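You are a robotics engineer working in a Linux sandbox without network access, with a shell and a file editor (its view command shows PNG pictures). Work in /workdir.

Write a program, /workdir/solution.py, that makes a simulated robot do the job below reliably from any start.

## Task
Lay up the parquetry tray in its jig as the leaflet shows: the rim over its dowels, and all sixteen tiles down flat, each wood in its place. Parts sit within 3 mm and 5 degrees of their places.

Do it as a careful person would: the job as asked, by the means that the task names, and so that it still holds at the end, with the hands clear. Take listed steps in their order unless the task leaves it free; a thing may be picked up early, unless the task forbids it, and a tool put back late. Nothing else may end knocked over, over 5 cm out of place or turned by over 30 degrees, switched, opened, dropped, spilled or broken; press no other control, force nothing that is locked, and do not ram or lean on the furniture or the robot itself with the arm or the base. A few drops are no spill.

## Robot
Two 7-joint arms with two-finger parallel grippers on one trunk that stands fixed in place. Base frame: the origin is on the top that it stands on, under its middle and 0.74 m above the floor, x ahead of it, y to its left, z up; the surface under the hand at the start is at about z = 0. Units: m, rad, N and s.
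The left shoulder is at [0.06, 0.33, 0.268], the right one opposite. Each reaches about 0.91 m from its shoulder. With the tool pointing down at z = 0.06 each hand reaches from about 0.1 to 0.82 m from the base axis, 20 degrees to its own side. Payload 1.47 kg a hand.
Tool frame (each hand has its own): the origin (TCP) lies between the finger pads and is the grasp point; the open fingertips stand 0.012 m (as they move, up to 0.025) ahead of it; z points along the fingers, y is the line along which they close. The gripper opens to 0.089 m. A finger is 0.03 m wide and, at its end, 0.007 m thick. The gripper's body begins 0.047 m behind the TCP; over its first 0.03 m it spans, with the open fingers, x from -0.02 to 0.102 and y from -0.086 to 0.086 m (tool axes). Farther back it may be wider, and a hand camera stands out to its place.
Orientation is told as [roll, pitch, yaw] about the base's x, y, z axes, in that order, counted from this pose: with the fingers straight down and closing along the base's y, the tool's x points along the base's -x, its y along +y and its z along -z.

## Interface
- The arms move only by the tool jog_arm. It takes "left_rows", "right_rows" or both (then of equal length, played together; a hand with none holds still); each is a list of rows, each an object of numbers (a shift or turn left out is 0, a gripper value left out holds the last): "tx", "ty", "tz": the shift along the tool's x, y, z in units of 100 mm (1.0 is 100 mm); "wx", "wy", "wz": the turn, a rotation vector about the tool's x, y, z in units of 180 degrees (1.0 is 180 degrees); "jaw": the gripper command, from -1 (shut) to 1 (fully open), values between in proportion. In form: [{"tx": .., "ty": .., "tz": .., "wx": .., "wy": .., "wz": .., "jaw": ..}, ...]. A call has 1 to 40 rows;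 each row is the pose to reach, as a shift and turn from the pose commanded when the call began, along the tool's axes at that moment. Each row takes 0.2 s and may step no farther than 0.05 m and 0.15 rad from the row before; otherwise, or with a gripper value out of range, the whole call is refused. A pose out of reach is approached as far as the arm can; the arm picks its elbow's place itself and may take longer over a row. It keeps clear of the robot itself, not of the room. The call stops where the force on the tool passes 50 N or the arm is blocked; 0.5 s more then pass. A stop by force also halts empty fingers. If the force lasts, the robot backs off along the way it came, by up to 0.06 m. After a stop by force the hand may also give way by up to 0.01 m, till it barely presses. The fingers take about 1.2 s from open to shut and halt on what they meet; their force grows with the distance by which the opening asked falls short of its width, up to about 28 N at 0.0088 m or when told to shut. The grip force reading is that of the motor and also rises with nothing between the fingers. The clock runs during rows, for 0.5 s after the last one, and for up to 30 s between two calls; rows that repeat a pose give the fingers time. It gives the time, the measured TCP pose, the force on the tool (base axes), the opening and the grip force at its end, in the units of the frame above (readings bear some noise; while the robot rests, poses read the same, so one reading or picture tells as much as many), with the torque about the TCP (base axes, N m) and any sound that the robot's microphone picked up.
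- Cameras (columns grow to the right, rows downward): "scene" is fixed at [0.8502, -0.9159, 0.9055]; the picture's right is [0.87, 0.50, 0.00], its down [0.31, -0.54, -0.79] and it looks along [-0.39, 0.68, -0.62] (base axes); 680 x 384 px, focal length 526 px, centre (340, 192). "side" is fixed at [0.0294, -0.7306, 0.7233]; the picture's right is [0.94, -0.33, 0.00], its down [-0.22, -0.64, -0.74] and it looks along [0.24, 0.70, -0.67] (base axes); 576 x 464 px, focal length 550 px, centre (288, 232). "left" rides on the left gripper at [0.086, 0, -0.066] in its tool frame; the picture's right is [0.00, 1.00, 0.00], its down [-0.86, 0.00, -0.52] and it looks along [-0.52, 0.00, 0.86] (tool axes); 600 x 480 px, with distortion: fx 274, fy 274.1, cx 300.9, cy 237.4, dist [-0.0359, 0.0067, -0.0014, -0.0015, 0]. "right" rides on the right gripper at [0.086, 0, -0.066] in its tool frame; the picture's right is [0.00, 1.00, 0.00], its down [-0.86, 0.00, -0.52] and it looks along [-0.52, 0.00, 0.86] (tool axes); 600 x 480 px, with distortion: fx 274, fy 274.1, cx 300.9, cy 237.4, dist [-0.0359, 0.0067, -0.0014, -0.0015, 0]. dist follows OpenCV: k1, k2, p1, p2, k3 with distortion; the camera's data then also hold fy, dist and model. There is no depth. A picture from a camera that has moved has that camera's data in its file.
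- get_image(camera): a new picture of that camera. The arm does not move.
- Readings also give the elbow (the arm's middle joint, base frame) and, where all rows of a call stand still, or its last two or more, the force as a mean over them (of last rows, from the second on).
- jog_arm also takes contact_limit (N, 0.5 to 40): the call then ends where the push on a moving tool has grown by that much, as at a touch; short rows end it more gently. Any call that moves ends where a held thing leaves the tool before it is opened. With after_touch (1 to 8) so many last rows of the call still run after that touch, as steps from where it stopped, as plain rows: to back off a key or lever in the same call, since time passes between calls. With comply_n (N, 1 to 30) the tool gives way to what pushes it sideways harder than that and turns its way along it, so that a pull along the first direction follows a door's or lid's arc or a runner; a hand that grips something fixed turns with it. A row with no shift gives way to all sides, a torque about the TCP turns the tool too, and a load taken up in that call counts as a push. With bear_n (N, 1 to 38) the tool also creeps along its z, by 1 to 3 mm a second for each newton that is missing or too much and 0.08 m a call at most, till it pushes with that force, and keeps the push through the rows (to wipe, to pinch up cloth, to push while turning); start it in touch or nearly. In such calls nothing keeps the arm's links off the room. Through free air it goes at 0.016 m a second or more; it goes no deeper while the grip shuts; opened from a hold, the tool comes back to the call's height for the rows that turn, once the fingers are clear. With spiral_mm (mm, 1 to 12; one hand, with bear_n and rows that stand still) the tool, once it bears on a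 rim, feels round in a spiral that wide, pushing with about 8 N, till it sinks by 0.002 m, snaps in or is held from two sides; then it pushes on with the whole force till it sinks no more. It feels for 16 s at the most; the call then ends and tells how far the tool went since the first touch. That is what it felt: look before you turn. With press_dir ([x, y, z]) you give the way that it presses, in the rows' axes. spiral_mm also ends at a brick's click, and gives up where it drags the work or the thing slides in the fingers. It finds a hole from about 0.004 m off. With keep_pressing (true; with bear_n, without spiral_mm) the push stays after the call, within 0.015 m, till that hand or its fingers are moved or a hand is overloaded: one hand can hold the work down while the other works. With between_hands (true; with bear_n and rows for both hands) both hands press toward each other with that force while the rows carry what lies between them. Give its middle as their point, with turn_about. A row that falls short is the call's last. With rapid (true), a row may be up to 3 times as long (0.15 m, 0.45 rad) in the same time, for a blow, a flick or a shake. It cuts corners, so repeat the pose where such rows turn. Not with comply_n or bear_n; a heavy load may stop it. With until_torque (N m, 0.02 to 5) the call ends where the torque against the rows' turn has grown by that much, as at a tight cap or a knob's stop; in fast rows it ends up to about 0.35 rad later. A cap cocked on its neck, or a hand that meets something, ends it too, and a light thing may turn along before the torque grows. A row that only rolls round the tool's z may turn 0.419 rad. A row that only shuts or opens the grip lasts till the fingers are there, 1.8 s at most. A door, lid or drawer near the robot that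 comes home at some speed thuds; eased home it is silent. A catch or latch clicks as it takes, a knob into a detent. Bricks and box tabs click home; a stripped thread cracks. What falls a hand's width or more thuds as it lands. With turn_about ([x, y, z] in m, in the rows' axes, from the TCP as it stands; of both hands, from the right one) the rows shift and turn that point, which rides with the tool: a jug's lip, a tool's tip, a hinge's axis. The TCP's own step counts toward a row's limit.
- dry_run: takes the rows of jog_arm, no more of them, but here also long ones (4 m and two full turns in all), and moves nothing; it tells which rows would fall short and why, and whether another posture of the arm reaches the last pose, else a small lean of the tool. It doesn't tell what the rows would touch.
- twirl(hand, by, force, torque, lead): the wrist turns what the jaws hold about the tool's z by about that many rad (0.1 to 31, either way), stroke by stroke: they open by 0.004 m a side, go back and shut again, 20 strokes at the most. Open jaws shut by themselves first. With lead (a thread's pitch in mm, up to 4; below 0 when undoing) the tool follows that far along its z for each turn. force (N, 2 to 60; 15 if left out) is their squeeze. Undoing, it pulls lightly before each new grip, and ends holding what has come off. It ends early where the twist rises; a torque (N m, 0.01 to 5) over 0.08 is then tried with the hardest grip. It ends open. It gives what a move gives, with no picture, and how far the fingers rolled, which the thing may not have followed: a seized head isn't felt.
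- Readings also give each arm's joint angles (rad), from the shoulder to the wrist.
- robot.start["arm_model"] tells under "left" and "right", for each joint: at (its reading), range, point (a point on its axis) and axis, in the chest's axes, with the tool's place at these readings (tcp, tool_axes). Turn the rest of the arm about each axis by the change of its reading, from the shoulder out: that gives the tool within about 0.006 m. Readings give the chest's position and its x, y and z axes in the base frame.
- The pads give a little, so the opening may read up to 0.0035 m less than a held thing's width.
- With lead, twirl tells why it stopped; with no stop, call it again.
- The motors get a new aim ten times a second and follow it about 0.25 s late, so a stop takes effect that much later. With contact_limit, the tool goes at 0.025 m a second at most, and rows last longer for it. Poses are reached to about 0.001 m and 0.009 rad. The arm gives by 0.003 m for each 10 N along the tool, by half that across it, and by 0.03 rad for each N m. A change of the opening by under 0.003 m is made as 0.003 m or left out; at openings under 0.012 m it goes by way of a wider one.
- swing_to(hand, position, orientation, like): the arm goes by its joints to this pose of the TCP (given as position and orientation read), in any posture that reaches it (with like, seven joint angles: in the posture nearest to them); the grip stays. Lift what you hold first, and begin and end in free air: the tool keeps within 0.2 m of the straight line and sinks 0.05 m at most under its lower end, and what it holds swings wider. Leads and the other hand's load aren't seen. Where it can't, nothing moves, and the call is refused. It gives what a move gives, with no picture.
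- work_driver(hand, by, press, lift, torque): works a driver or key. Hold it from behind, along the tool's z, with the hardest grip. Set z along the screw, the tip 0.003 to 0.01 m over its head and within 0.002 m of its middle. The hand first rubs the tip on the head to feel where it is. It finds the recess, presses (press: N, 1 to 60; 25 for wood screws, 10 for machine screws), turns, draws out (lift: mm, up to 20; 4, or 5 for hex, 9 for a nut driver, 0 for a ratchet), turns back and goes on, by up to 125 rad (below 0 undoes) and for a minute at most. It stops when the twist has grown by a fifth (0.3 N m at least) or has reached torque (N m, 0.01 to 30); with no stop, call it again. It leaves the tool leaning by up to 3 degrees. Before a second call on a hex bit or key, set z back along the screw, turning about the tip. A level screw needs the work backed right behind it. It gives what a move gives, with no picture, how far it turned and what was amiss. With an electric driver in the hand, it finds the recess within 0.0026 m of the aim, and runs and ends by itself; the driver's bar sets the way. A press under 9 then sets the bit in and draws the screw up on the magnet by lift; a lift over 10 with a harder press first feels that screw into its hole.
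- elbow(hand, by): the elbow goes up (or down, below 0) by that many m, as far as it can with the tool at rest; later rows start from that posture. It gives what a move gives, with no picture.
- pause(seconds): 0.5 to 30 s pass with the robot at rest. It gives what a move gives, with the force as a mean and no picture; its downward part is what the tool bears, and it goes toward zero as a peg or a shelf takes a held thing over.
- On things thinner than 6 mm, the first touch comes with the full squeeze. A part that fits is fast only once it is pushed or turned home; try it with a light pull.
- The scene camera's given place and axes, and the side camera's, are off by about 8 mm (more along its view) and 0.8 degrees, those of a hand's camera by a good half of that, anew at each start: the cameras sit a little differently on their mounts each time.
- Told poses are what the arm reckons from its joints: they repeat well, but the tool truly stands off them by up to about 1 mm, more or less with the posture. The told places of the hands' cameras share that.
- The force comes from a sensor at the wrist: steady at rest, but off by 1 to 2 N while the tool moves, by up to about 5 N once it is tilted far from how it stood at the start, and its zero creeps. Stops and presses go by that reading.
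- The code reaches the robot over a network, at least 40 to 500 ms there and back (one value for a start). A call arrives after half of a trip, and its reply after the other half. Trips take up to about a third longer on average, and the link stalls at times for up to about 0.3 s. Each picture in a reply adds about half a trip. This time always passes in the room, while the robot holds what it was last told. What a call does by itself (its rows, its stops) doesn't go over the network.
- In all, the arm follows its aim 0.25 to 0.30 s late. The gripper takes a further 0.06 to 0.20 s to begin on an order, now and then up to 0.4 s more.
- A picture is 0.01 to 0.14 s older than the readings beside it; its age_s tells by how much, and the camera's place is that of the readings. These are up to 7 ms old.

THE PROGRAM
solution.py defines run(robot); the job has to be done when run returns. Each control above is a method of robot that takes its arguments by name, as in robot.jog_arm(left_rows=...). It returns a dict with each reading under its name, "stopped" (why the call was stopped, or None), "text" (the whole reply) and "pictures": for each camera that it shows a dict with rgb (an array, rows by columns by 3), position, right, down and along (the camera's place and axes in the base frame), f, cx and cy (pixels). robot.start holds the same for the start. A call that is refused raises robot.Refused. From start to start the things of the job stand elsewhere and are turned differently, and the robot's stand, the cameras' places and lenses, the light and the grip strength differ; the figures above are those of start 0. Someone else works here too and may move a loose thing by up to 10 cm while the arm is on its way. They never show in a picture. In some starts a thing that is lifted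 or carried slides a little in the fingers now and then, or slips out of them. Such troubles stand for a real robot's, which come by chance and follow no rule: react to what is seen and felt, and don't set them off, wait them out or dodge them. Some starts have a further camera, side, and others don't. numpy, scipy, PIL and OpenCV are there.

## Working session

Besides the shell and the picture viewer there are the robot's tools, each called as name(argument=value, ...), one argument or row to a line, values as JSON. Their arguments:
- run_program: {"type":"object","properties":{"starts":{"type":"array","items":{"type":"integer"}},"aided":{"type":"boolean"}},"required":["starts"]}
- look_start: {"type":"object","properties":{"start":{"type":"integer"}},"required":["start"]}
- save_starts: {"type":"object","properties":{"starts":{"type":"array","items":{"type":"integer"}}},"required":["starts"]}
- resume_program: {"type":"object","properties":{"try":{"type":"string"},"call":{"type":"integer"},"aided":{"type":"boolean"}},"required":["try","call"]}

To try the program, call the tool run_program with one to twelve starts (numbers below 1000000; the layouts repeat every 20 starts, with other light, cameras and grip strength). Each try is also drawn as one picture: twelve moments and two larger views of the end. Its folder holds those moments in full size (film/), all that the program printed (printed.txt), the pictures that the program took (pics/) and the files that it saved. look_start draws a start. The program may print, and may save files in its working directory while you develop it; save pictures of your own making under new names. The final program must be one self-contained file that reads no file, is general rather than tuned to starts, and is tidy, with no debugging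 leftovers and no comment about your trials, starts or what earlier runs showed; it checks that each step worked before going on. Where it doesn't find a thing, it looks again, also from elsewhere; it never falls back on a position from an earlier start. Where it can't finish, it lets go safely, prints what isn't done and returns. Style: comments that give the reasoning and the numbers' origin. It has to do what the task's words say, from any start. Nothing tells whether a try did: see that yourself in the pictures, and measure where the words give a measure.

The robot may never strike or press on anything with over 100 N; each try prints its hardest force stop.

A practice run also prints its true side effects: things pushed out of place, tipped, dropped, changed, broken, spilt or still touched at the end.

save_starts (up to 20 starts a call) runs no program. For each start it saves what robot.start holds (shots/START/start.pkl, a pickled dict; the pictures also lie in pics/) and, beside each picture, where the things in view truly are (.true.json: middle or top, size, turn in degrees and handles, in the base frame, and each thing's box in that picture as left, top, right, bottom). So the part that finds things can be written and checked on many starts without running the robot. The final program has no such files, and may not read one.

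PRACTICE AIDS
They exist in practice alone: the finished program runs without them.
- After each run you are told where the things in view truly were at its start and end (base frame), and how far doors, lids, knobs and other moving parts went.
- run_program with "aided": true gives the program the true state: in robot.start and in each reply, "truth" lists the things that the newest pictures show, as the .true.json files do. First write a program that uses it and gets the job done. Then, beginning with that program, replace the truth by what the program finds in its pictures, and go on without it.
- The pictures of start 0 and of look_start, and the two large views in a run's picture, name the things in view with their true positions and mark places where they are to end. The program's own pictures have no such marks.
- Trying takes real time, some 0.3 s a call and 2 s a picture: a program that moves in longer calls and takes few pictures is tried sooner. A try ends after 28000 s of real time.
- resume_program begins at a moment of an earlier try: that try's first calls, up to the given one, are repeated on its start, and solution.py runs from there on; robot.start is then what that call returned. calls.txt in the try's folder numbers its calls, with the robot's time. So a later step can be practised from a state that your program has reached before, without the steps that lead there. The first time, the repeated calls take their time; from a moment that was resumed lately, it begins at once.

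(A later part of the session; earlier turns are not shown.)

```bash
cd /workdir; ls -R runs/003_start4; cut -c1-600 runs/003_start4/printed.txt | grep -v '^left' | head -90; cat runs/003_start4/calls.txt | cut -c1-200
```

```text
runs/003_start4:
calls.txt
film
film.png
pics
printed.txt
solution.py

runs/003_start4/film:
00_0s.png
01_0s.png
02_7s.png
03_7s.png
04_14s.png
05_14s.png
06_20s.png
07_20s.png
08_27s.png
09_27s.png
10_27s.png
11_27s.png

runs/003_start4/pics:
000_left.json
000_left.png
000_right.json
000_right.png
000_scene.json
000_scene.png
000_side.json
000_side.png
004_right.json
004_right.png
006_right.json
006_right.png
009_right.json
009_right.png
011_right.json
011_right.png
013_right.json
013_right.png
016_right.json
016_right.png
018_right.json
018_right.png
020_right.json
020_right.png
023_right.json
023_right.png
025_right.json
025_right.png
027_right.json
027_right.png
/workdir/runs/003_start4 ['.link', 'solution.py', 'printed.txt', 'pics']
['Refused', 'start']
[{'name': 'rim rail', 'centre': [0.487, 0.107, 0.013], 'size': [0.17, 0.018, 0.026], 'yaw': -111.0, 'tilt': 0, 'foot_top_z': [0.0, 0.026]}, {'name': 'rim end', 'centre': [0.221, -0.483, 0.013], 'size': [0.09, 0.209, 0.026], 'yaw': -72.0, 'tilt': 0, 'foot_top_z': [0.0, 0.026]}, {'name': 'rim rail', 'centre': [0.477, -0.094, 0.013], 'size': [0.17, 0.018, 0.026], 'yaw': -82.0, 'tilt': 0, 'foot_top_z': [0.0, 0.026]}, {'name': 'rim end', 'centre': [0.231, 0.463, 0.013], 'size': [0.09, 0.209, 0.026], 'yaw': 89.0, 'tilt': 0, 'foot_top_z': [0.0, 0.026]}, {'name': 'maple tile', 'centre': [0.465, 0.242,
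right hand would fall short: row 1 (row 1: the arm is stretched; short by 0.391 m and 0.0 rad; no clear posture reaches the last pose from here)
{'stopped': None, 'text': 'every row is in reach', 'every row is in reach': '', 'truth': [{'name': 'rim rail', 'centre': [0.487, 0.107, 0.013], 'size': [0.17, 0.018, 0.026], 'yaw': -111.0, 'tilt': 0, 'foot_top_z': [0.0, 0.026]}, {'name': 'rim end', 'centre': [0.221, -0.483, 0.013], 'size': [0.09, 0.209, 0.026], 'yaw': -72.0, 'tilt': 0, 'foot_top_z': [0.0, 0.026]}, {'name': 'rim rail', 'centre': [0.477, -0.094, 0.013], 'size': [0.17, 0.018, 0.026], 'yaw': -82.0, 'tilt': 0, 'foot_top_z': [0.0, 0.026]}, {'name': 'rim end', 'centre': [0.231, 0.463, 0.013], 'size': [0.09, 0.209, 0.026], 'yaw': 89.0
go [0.45 0.   0.25] [0, -0.5, 0] real 2.21 []
time_s: 2.2
right_position: [0.4494, 0.0003, 0.2503]
right_orientation: [0.0, -0.499, -0.002]
right_ft_force: [0.1, -0.2, -0.2]
right_ft_torque: [0.03, 0.01, 0.02]
right_finger_gap: 0.0887
right_gripper_force: 0.1
right_joint angles: [0.415, -0.103, 0.389, 2.217, -0.489, 0.724, -2.009]
right_elbow: [0.069, -0.304, 0.5639]
right joints allow a turn about the tool's z of: [5.061, -1.047]
chest position: [-0.0, -0.0, 0.2678]
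chest axes: [[1.0, 0.0, 0.0], [0.0, 1.0, 0.0], [0.0, 0.0, 1.0]]
pic 1.87 dict_keys(['stopped', 'text', 'taken', 'truth', 'pictures']) taken
go [ 0.52 -0.08  0.16] [0, -0.4, 0] real 1.82 []
time_s: 4.5
right_position: [0.52, -0.0806, 0.1592]
right_orientation: [0.0, -0.401, 0.0]
right_ft_force: [0.3, 0.1, 0.3]
right_ft_torque: [-0.01, 0.06, -0.01]
right_finger_gap: 0.0887
right_gripper_force: 0.1
right_joint angles: [0.288, 0.082, 0.25, 2.274, -0.485, 0.485, -2.211]
right_elbow: [0.1279, -0.2959, 0.5559]
right joints allow a turn about the tool's z of: [5.236, -0.873]
chest position: [-0.0, -0.0, 0.2678]
chest axes: [[1.0, 0.0, 0.0], [0.0, 1.0, 0.0], [0.0, 0.0, 1.0]]
pic 1.26 dict_keys(['stopped', 'text', 'taken', 'truth', 'pictures']) taken
go [0.52 0.05 0.16] [0, -0.4, 0] real 2.08 []
time_s: 6.8
right_position: [0.5192, 0.0502, 0.1601]
right_orientation: [0.0, -0.401, 0.0]
right_ft_force: [0.3, 0.1, -0.1]
right_ft_torque: [-0.01, 0.04, -0.01]
right_finger_gap: 0.0887
right_gripper_force: 0.1
right_joint angles: [0.471, 0.333, 0.312, 1.927, -0.609, 0.684, -1.951]
right_elbow: [0.18, -0.2511, 0.529]
right joints allow a turn about the tool's z of: [6.109, -1.222]
chest position: [-0.0, -0.0, 0.2678]
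chest axes: [[1.0, 0.0, 0.0], [0.0, 1.0, 0.0], [0.0, 0.0, 1.0]]
pic 1.67 dict_keys(['stopped', 'text', 'taken', 'truth', 'pictures']) taken
go [0.52 0.14 0.2 ] [0, -0.5, 0] real 2.07 []
time_s: 8.8
right_position: [0.5201, 0.1405, 0.2003]
right_orientation: [0.002, -0.499, -0.002]
right_ft_force: [0.0, 0.0, 0.2]
right_ft_torque: [0.01, 0.02, 0.01]
right_finger_gap: 0.0887
right_gripper_force: 0.0
right_joint angles: [0.644, 0.475, 0.311, 1.623, -0.717, 0.866, -1.817]
right_elbow: [0.1929, -0.2102, 0.506]
right joints allow a turn about the tool's z of: [5.76, -1.222]
chest position: [-0.0, -0.0, 0.2678]
chest axes: [[1.0, 0.0001, 0.0], [-0.0001, 1.0, 0.0], [0.0, 0.0, 1.0]]
pic 1.42 dict_keys(['stopped', 'text', 'taken', 'truth', 'pictures']) taken
go [0.52 0.   0.22] [0, -0.5, 0] real 2.23 []
time_s: 11.2
right_position: [0.5199, -0.0004, 0.2204]
right_orientation: [0.002, -0.499, -0.003]
right_ft_force: [0.0, 0.1, -0.2]
right_ft_torque: [-0.01, 0.0, 0.0]
right_finger_gap: 0.0887
right_gripper_force: 0.0
right_joint angles: [0.412, 0.108, 0.297, 2.079, -0.592, 0.651, -2.018]
right_elbow: [0.1279, -0.283, 0.554]
right joints allow a turn about the tool's z of: [5.061, -1.047]
chest position: [-0.0, -0.0, 0.2678]
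chest axes: [[1.0, -0.0001, 0.0], [0.0001, 1.0, 0.0], [0.0, 0.0, 1.0]]
pic 1.57 dict_keys(['stopped', 'text', 'taken', 'truth', 'pictures']) taken
go [0.33 0.   0.22] [0, 0, 0] real 2.38 []
time_s: 13.6
right_position: [0.3293, 0.0004, 0.2202]
right_orientation: [0.003, -0.005, 0.002]
right_ft_force: [0.3, -0.1, 0.0]
right_ft_torque: [0.0, 0.04, 0.02]
right_finger_gap: 0.0887
right_gripper_force: 0.0
right_joint angles: [0.492, -0.147, 0.379, 2.215, 0.061, 1.059, -2.306]
right_elbow: [0.0551, -0.3102, 0.5649]
right joints allow a turn about the tool's z of: [5.411, -0.698]
chest position: [-0.0, -0.0, 0.2678]
chest axes: [[1.0, 0.0, 0.0], [0.0, 1.0, 0.0], [0.0, 0.0, 1.0]]
pic 1.89 dict_keys(['stopped', 'text', 'taken', 'truth', 'pictures']) taken
go [0.25 0.   0.2 ] [0, 0.5, 0] real 1.99 []
1 0.2 s dry_run
2 0.5 s dry_run
3 2.2 s jog_arm
4 2.5 s get_image
5 4.5 s jog_arm
6 4.7 s get_image
7 6.8 s jog_arm
8 7.1 s get_image
9 8.8 s jog_arm
10 9.1 s get_image
11 11.2 s jog_arm
12 11.5 s get_image
13 13.6 s jog_arm
14 13.9 s get_image
15 15.8 s jog_arm
16 16.1 s get_image
17 18.2 s jog_arm
18 18.4 s get_image
19 20.2 s jog_arm
20 20.5 s get_image
21 22.2 s jog_arm
22 22.5 s get_image
23 24.6 s jog_arm
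24 24.9 s get_image
25 26.8 s pause
```

```bash
cd /workdir; cat > mont.py <<'E'
import sys, cv2, numpy as np, os
def mont(files,out,cols=3,flip=False,scale=1.0,labels=None):
    ims=[cv2.imread(f) if isinstance(f,str) else f for f in files]
    if flip: ims=[np.ascontiguousarray(i[::-1,::-1]) for i in ims]
    if scale!=1: ims=[cv2.resize(i,None,fx=scale,fy=scale,interpolation=cv2.INTER_CUBIC if scale>1 else cv2.INTER_AREA) for i in ims]
    h=max(i.shape[0] for i in ims); w=max(i.shape[1] for i in ims)
    rows=(len(ims)+cols-1)//cols
    M=np.zeros((rows*h,cols*w,3),np.uint8)
    for k,i in enumerate(ims):
        M[(k//cols)*h:(k//cols)*h+i.shape[0],(k%cols)*w:(k%cols)*w+i.shape[1]]=i
        lab=labels[k] if labels else (os.path.basename(files[k])[:-4] if isinstance(files[k],str) else str(k))
        cv2.putText(M,lab,((k%cols)*w+5,(k//cols)*h+18),0,0.55,(0,255,255),2)
    cv2.imwrite(out,M)
if __name__=='__main__':
    mont(sys.argv[3:],'/workdir/pics/a.png',int(sys.argv[1]),scale=float(sys.argv[2]))
E
python3 -c "
from mont import *
d='runs/003_start4/pics/'
mont([d+f'{n}_right.png' for n in ['006','009','011','013']],'pics/a.png',2,flip=True,scale=1.5)
mont([d+f'{n}_right.png' for n in ['016','018','020','023','025','027']],'pics/b.png',3)
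"
```

```text
(no output)
```

View /workdir/pics/a.png

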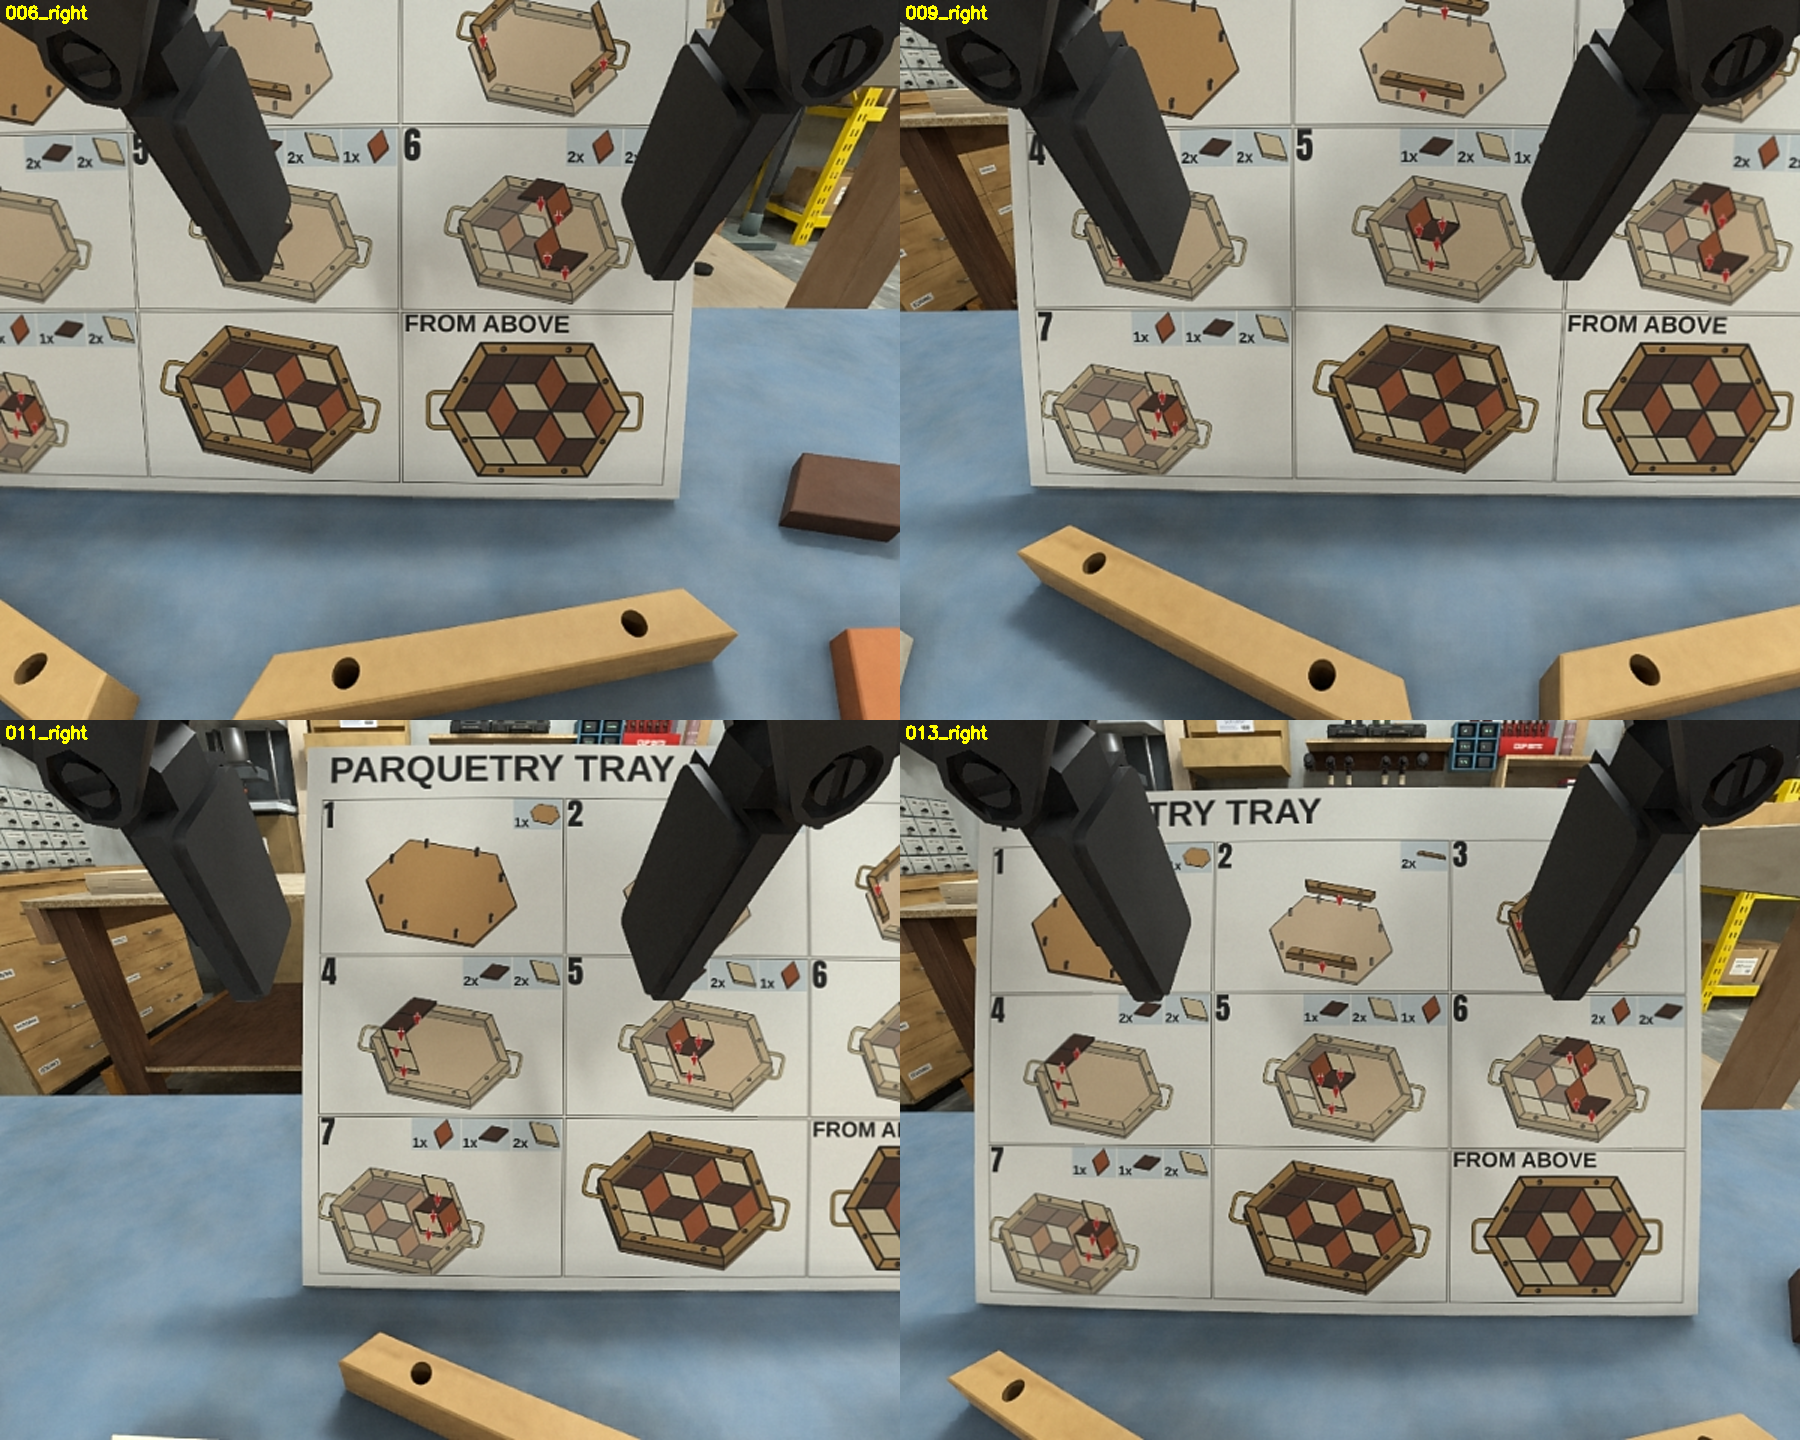

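View /workdir/pics/b.png

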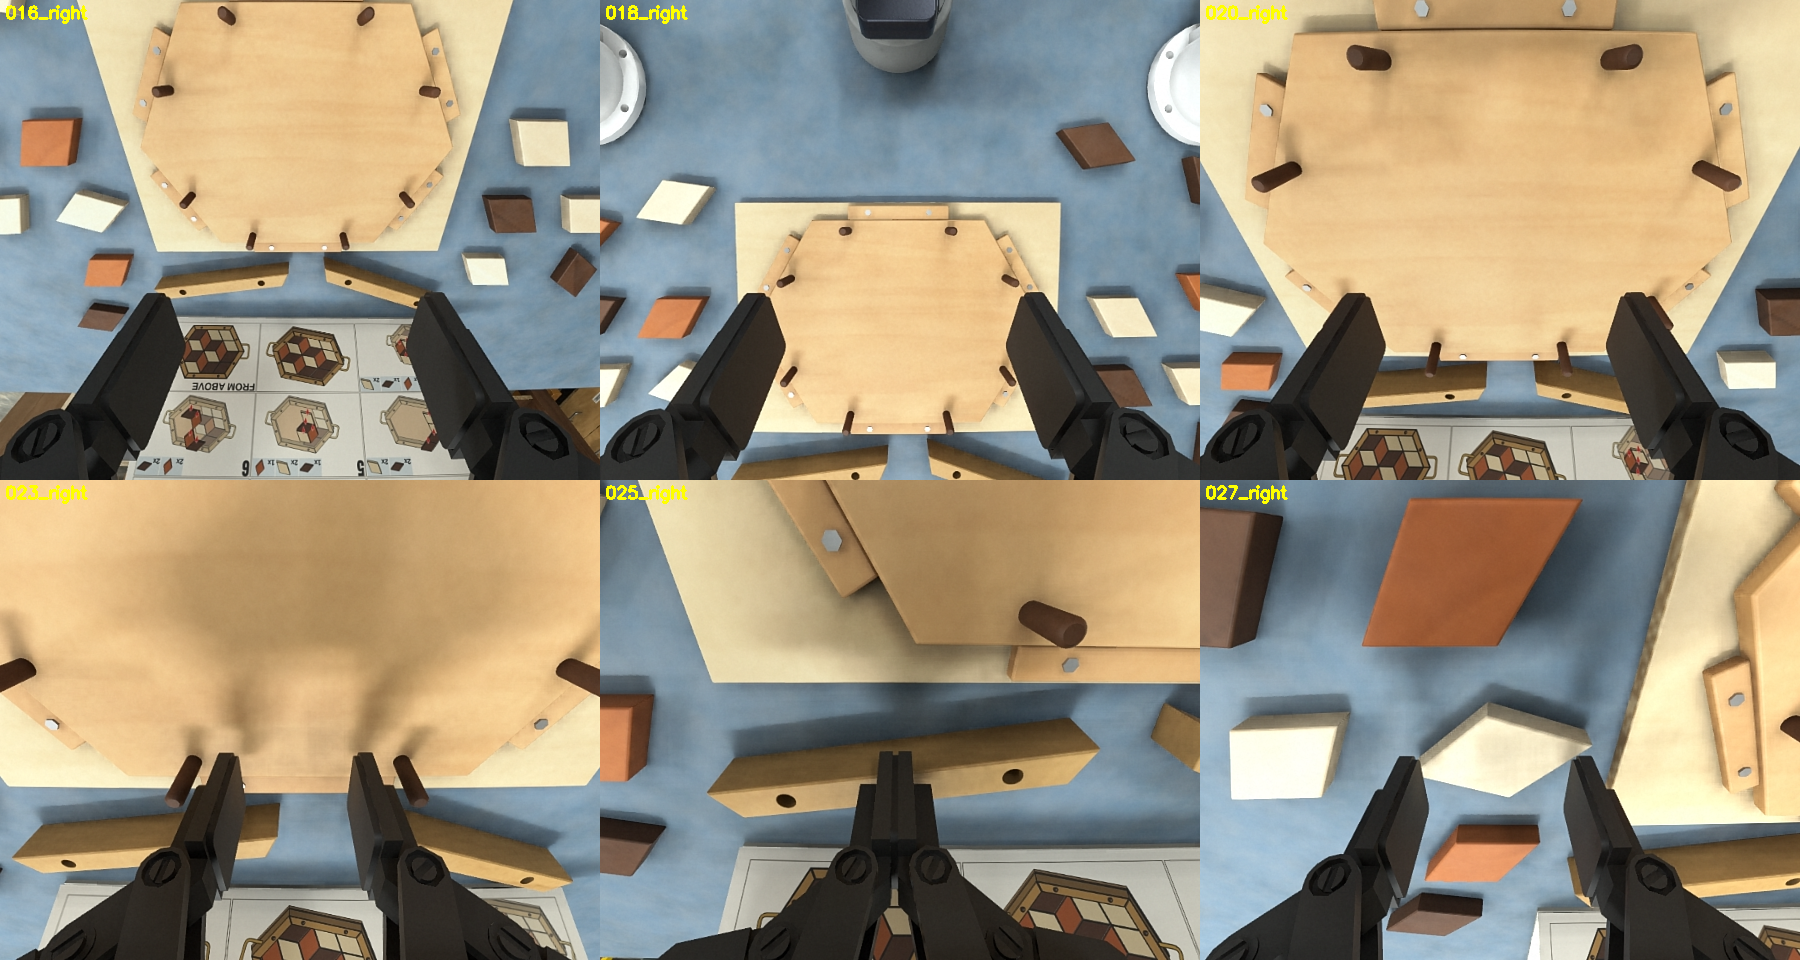

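```bash
cd /workdir; python3 - <<'E'
import re,json,glob,numpy as np
from scipy.spatial.transform import Rotation as Rot
np.set_printoptions(precision=4,suppress=True,linewidth=200)
t=open('runs/003_start4/printed.txt').read()
P=[eval(x) for x in re.findall(r'right_position: (.*)',t)]
O=[eval(x) for x in re.findall(r'right_orientation: (.*)',t)]
fs=sorted(glob.glob('runs/003_start4/pics/*_right.json'))[1:]
for p,o,f in zip(P,O,fs):
    c=json.load(open(f)); R=Rot.from_euler('xyz',o).as_matrix()@np.diag([-1.,1,-1])
    print(R.T@(np.array(c['position'])-p),R.T@c['right'],R.T@c['along'])
import pickle
for i in range(20):
    s=pickle.load(open(f'shots/{i}/start.pkl','rb'))
    print(i,s['left_orientation'],s['right_orientation'],s['left_joint angles'],s['right_joint angles'],list(s['pictures']))
E
python3 -c "
from mont import *
mont([f'shots/{i}/pics/000_right.png' for i in range(10,20)],'pics/a.png',4,flip=True,scale=0.8,labels=[str(i) for i in range(10,20)])
"
```

```text
[ 0.0858 -0.0008 -0.0652] [ 0.0014  1.     -0.0006] [-0.5198  0.0012  0.8543]
[ 0.0855 -0.0004 -0.0657] [ 0.0012  1.     -0.0005] [-0.5194  0.001   0.8545]
[ 0.0853 -0.001  -0.0653] [ 0.0012  1.     -0.0006] [-0.5195  0.001   0.8545]
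[ 0.0857 -0.0008 -0.0649] [0.0008 1.     0.0007] [-0.5187 -0.0002  0.855 ]
[ 0.086  -0.0002 -0.0652] [ 0.0014  1.     -0.    ] [-0.519   0.0007  0.8549]
[ 0.0846 -0.0005 -0.0659] [-0.0001  1.      0.0005] [-0.5179 -0.0005  0.8554]
[ 0.0853 -0.0005 -0.0666] [0.0014 1.     0.0016] [-0.519  -0.0006  0.8547]
[ 0.0852 -0.0007 -0.0654] [ 0.0001  1.     -0.0001] [-0.5192  0.0002  0.8546]
[ 0.0857 -0.0002 -0.0658] [0.0013 1.     0.0002] [-0.5203  0.0005  0.854 ]
[ 0.0853 -0.0005 -0.0657] [0.0002 1.     0.0003] [-0.5192 -0.0001  0.8546]
[ 0.0851 -0.0004 -0.0662] [0.0017 1.     0.0011] [-0.5181 -0.0001  0.8554]
0 [0.0, 0.0, 0.0] [0.002, 0.0, -0.001] [-1.086, -0.367, 0.572, 2.224, 0.208, 1.237, 2.529] [0.534, 0.173, 0.185, 1.501, -0.03, 1.471, -2.423] ['scene', 'right', 'left', 'side']
1 [0.0, 0.0, -0.001] [0.0, 0.0, 0.0] [1.098, -0.831, -0.621, 2.251, -0.445, 1.613, -2.515] [0.731, -0.23, -0.058, 2.059, -0.014, 1.311, -2.466] ['scene', 'right', 'left', 'side']
2 [0.0, 0.0, 0.0] [-0.002, 0.0, 0.0] [1.361, -0.827, -0.979, 2.224, -0.661, 1.487, -2.503] [0.269, 0.26, 0.407, 1.447, -0.103, 1.457, -2.466] ['scene', 'right', 'left', 'side']
3 [0.0, 0.0, 0.0] [0.0, 0.0, 0.0] [0.689, -0.225, -0.239, 2.149, -0.058, 1.213, -2.665] [1.412, -0.515, -0.874, 2.217, -0.403, 1.297, -2.419] ['scene', 'right', 'left', 'side']
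4 [0.0, 0.0, 0.0] [0.0, 0.0, 0.0] [0.974, -0.815, -0.546, 2.231, -0.389, 1.642, -2.592] [0.358, 0.105, 0.304, 1.854, -0.035, 1.189, -2.468] ['scene', 'right', 'left', 'side']
5 [0.0, 0.0, 0.0] [0.0, 0.0, 0.002] [1.073, -0.55, -0.415, 2.138, -0.213, 1.515, -2.417] [1.042, -0.442, -0.379, 2.098, -0.159, 1.459, -2.429] ['scene', 'right', 'left', 'side']
6 [0.0, 0.0, 0.0] [0.0, 0.0, 0.0] [1.396, -0.956, -0.714, 2.166, -0.576, 1.761, -2.328] [0.796, -0.258, -0.129, 2.018, -0.033, 1.381, -2.463] ['scene', 'right', 'left', 'side']
7 [0.0, -0.002, 0.0] [0.0, 0.0, -0.002] [-0.829, -0.485, 0.6, 2.321, 0.283, 1.243, 2.763] [0.621, -0.164, 0.073, 2.018, 0.012, 1.288, -2.45] ['scene', 'right', 'left', 'side']
8 [0.0, 0.0, -0.002] [-0.002, 0.0, 0.0] [0.698, -0.178, -0.223, 2.124, -0.042, 1.192, -2.649] [1.407, -0.525, -0.88, 2.239, -0.417, 1.281, -2.419] ['scene', 'right', 'left', 'side']
9 [0.0, -0.002, 0.0] [0.0, 0.0, 0.0] [-1.147, -0.375, 0.794, 2.112, 0.276, 1.309, 2.679] [0.635, -0.138, 0.08, 1.939, 0.012, 1.34, -2.429] ['scene', 'right', 'left', 'side']
10 [0.0, 0.0, 0.0] [0.0, 0.0, -0.001] [-1.206, -0.511, 0.855, 2.143, 0.387, 1.368, 2.639] [0.663, -0.126, 0.059, 1.991, 0.007, 1.276, -2.421] ['scene', 'right', 'left', 'side']
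11 [0.0, 0.0, 0.0] [-0.002, 0.0, 0.002] [1.075, -0.515, -0.414, 2.119, -0.199, 1.503, -2.417] [1.381, -0.581, -0.878, 2.297, -0.459, 1.276, -2.409] ['scene', 'right', 'left', 'side']
12 [0.0, 0.0, 0.0] [-0.002, -0.002, -0.002] [-0.805, -0.393, 0.206, 2.142, 0.079, 1.386, 2.512] [0.927, 0.066, -0.08, 1.639, 0.003, 1.438, -2.295] ['scene', 'right', 'left', 'side']
13 [0.0, 0.0, 0.0] [0.0, 0.0, -0.002] [-0.888, -0.197, 0.642, 2.021, 0.122, 1.283, 2.85] [0.476, 0.072, 0.157, 1.866, -0.012, 1.206, -2.503] ['scene', 'right', 'left', 'side']
14 [0.0, 0.0, 0.0] [0.0, 0.002, 0.0] [-1.517, -0.264, -0.028, 1.969, -0.007, 1.435, 1.599] [0.791, 0.103, 0.087, 1.749, -0.007, 1.292, -2.264] ['scene', 'right', 'left', 'side']
15 [0.0, -0.002, -0.002] [0.0, 0.0, 0.0] [1.258, -0.84, -0.955, 2.162, -0.654, 1.553, -2.628] [0.511, 0.033, 0.094, 1.916, -0.003, 1.192, -2.536] ['scene', 'right', 'left', 'side']
16 [0.0, -0.002, 0.0] [0.0, 0.0, 0.0] [1.389, -0.791, -0.848, 2.307, -0.569, 1.445, -2.346] [0.763, -0.234, -0.087, 1.981, -0.021, 1.395, -2.461] ['scene', 'right', 'left', 'side']
17 [0.0, 0.0, -0.002] [0.0, 0.0, 0.0] [0.846, -0.66, -0.483, 2.26, -0.29, 1.489, -2.665] [0.665, -0.11, 0.068, 1.967, 0.009, 1.285, -2.41] ['scene', 'right', 'left', 'side']
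18 [0.0, 0.002, -0.002] [-0.002, 0.0, 0.002] [0.658, -0.389, -0.279, 2.173, -0.106, 1.347, -2.721] [1.456, -0.325, -0.904, 2.136, -0.271, 1.223, -2.47] ['scene', 'right', 'left', 'side']
19 [0.0, -0.002, -0.002] [0.0, 0.0, 0.0] [-0.609, -0.225, 0.442, 2.203, 0.106, 1.145, 2.92] [0.117, 0.438, 0.552, 1.405, -0.229, 1.363, -2.468] ['scene', 'right', 'left', 'side']
```

View /workdir/pics/a.png

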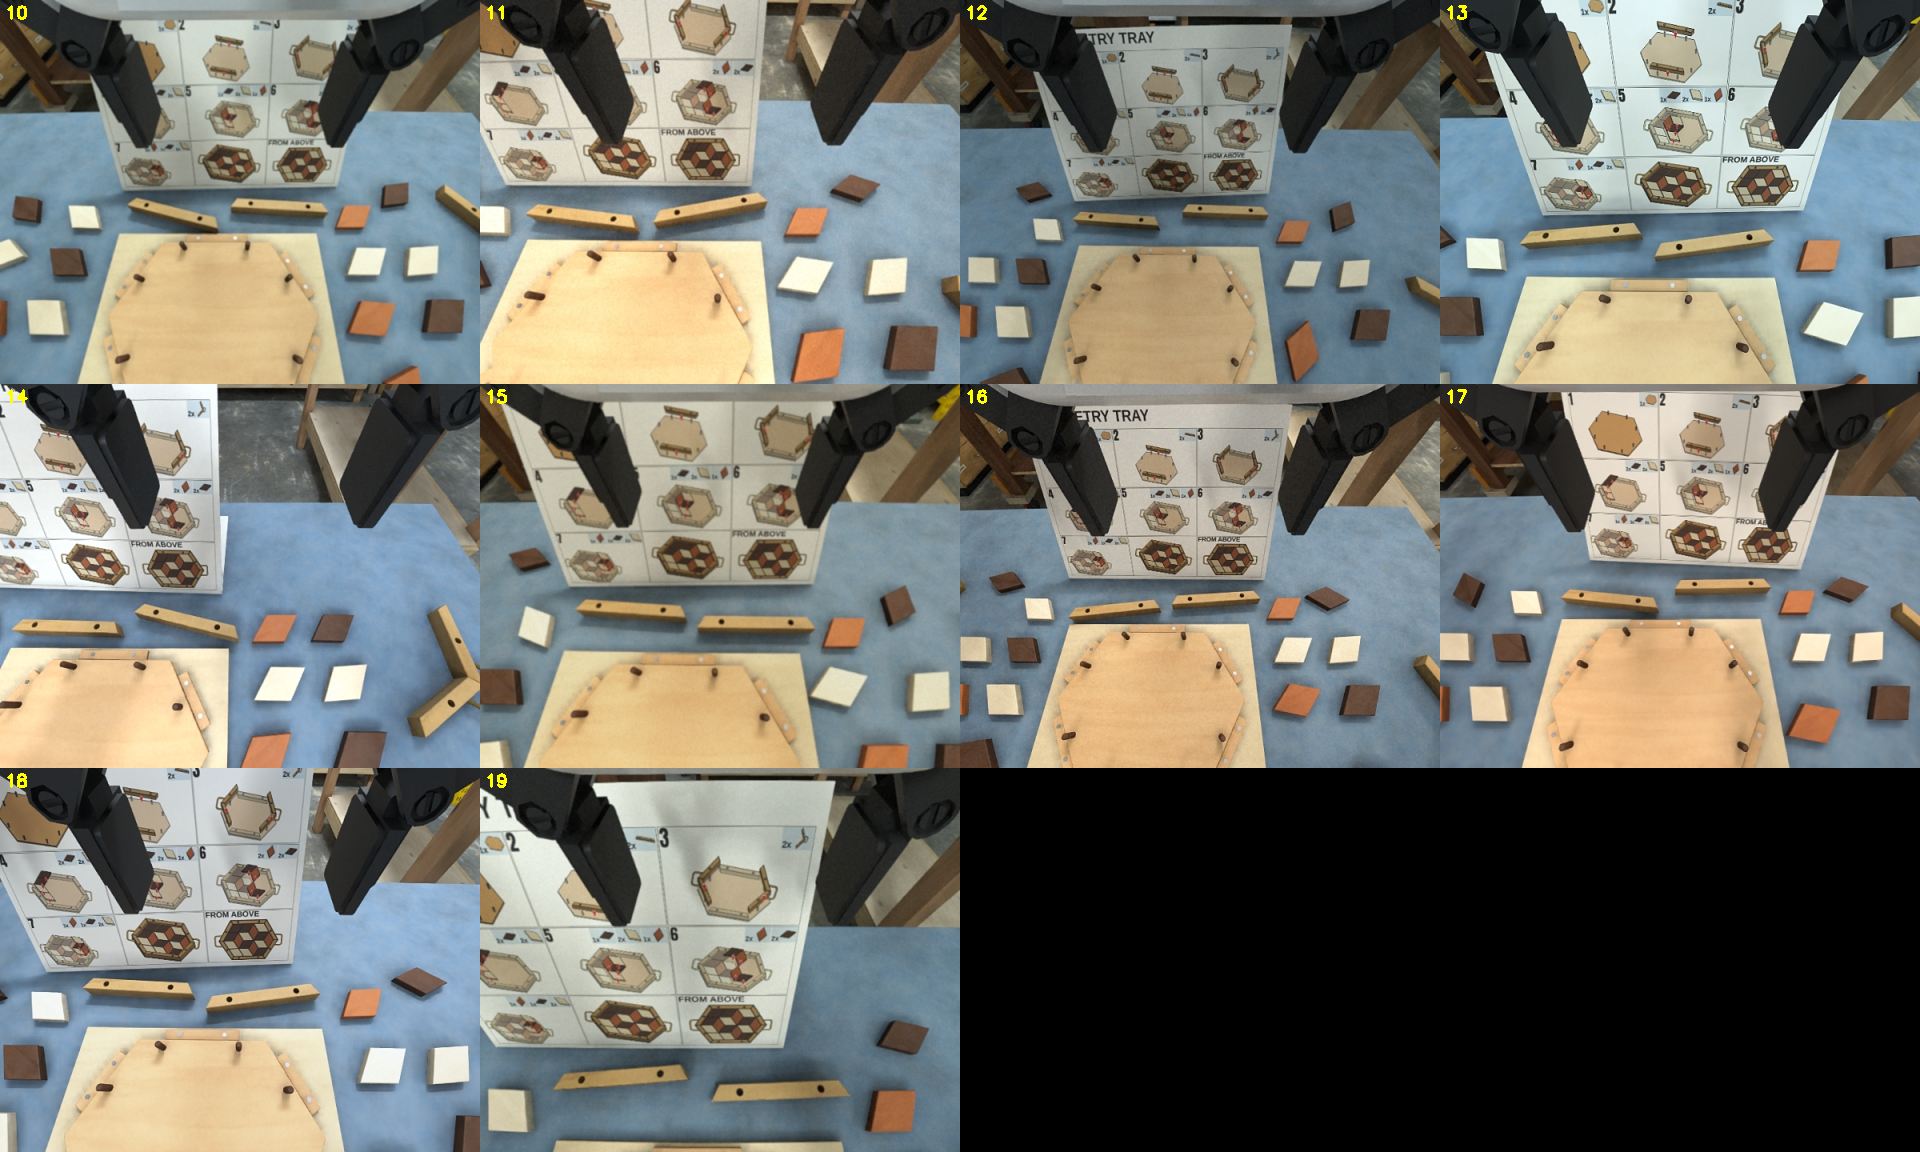

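```bash
cd /workdir; cat > solution.py <<'E'
import numpy as np, time, pickle, os
from scipy.spatial.transform import Rotation as Rot
R0=np.diag([-1.,1,-1])
def rot(rpy): return Rot.from_euler('xyz',rpy).as_matrix()@R0
LOG=[]
class Arm:
    def __init__(s,robot,name):
        s.r=robot; s.n=name; s.sync(robot.start); s.rpy=np.zeros(3); s.R=rot(s.rpy); s.rep=robot.start
    def sync(s,rep):
        s.p=np.array(rep[s.n+'_position']); s.R=rot(rep[s.n+'_orientation'])
    def go(s,p,rpy,jaw=None,**kw):
        p=np.array(p,float); rpy=np.array(rpy,float)
        n=int(max(1,np.ceil(max(np.linalg.norm(p-s.p)/0.045,np.linalg.norm(rpy-s.rpy)/0.14))))
        rows=[]
        for i in list(range(1,n+1))+[n]:
            f=i/n
            d=s.R.T@((p-s.p)*f); w=Rot.from_matrix(s.R.T@rot(s.rpy+f*(rpy-s.rpy))).as_rotvec()
            row=dict(zip(['tx','ty','tz','wx','wy','wz'],[float(v) for v in list(d*10)+list(w/np.pi)]))
            if jaw is not None: row['jaw']=jaw
            rows.append(row)
        rep=s.r.jog_arm(**{s.n+'_rows':rows},**kw)
        s.p=p; s.R=rot(rpy); s.rpy=rpy; s.rep=rep
        print(s.n,'go',p.round(4),rpy.round(3),'err',((np.array(rep[s.n+'_position'])-p)*1000).round(1),rep[s.n+'_orientation'],rep[s.n+'_joint angles'],rep[s.n+'_finger_gap'],rep['stopped'],rep['time_s'])
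        return rep
    def pic(s,tag):
        r=s.r.get_image(camera=s.n)
        LOG.append(dict(tag=tag,hand=s.n,cmd=(s.p.copy(),s.R.copy()),rep={k:v for k,v in s.rep.items() if k not in('pictures','truth')},pic=r['pictures'][s.n],truth=r.get('truth')))
    def look(s,target,dist,pitch,yaw,tag,jaw=None):
        R=rot([0,pitch,yaw]); cam=np.array([0.086,0,-0.066]); ax=np.array([-0.40,0,0.917])
        s.go(np.array(target)-R@(cam+ax*dist),[0,pitch,yaw],jaw); s.pic(tag)
def run(robot):
    t0=time.time()
    T=robot.start['truth']
    rails=[t for t in T if t['name']=='rim rail']
    jy=np.mean([t['centre'][1] for t in rails]); jx=0.23 if jy>0.2 else 0.29
    L=Arm(robot,'left'); R=Arm(robot,'right')
    L.go([0.33,0.62,0.30],[0,0.25,0]); L.pic('survey')
    L.go([0.33,0.33,0.30],[0,0.25,0]); L.pic('survey')
    R.go([0.33,-0.10,0.30],[0,0.25,0]); R.pic('survey')
    R.go([0.33,-0.42,0.30],[0,0.25,0]); R.pic('survey')
    J=[jx,jy,0.02]
    for A,sg in((L,1),(R,-1)):
        A.look(J,0.30,0.3,0,'cal') if (A.rep[A.n+'_joint angles'][6]<0 or A is R) else None
        if A is L and A.rep['left_joint angles'][6]<0:
            pass
        y0=0.0
        j7=A.rep[A.n+'_joint angles'][6]
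        d=-1 if j7<0 else 1
        print('j7',j7,d)
        if A is L and d>0: A.go(A.p,[0,0.25,0.8])
        for yaw,dist,pitch in((0.8,0.24,0.0),(1.6,0.28,0.3),(2.4,0.22,0.0),(3.14,0.25,0.1),(3.14,0.16,0.1)):
            A.look(J,dist,pitch,d*yaw,'cal',jaw={0.8:1.0,1.6:0.2,2.4:-1.0,3.14:0.0}[yaw])
        A.go([0.30,sg*0.33+0.0,0.25],[0,0,d*3.14])
        A.go([0.25,sg*0.60,0.25],[0,0,d*3.14])
    pickle.dump(LOG,open('log.pkl','wb'))
    print('real',t0,time.time()-t0)
E
```

```text
(no output)
```

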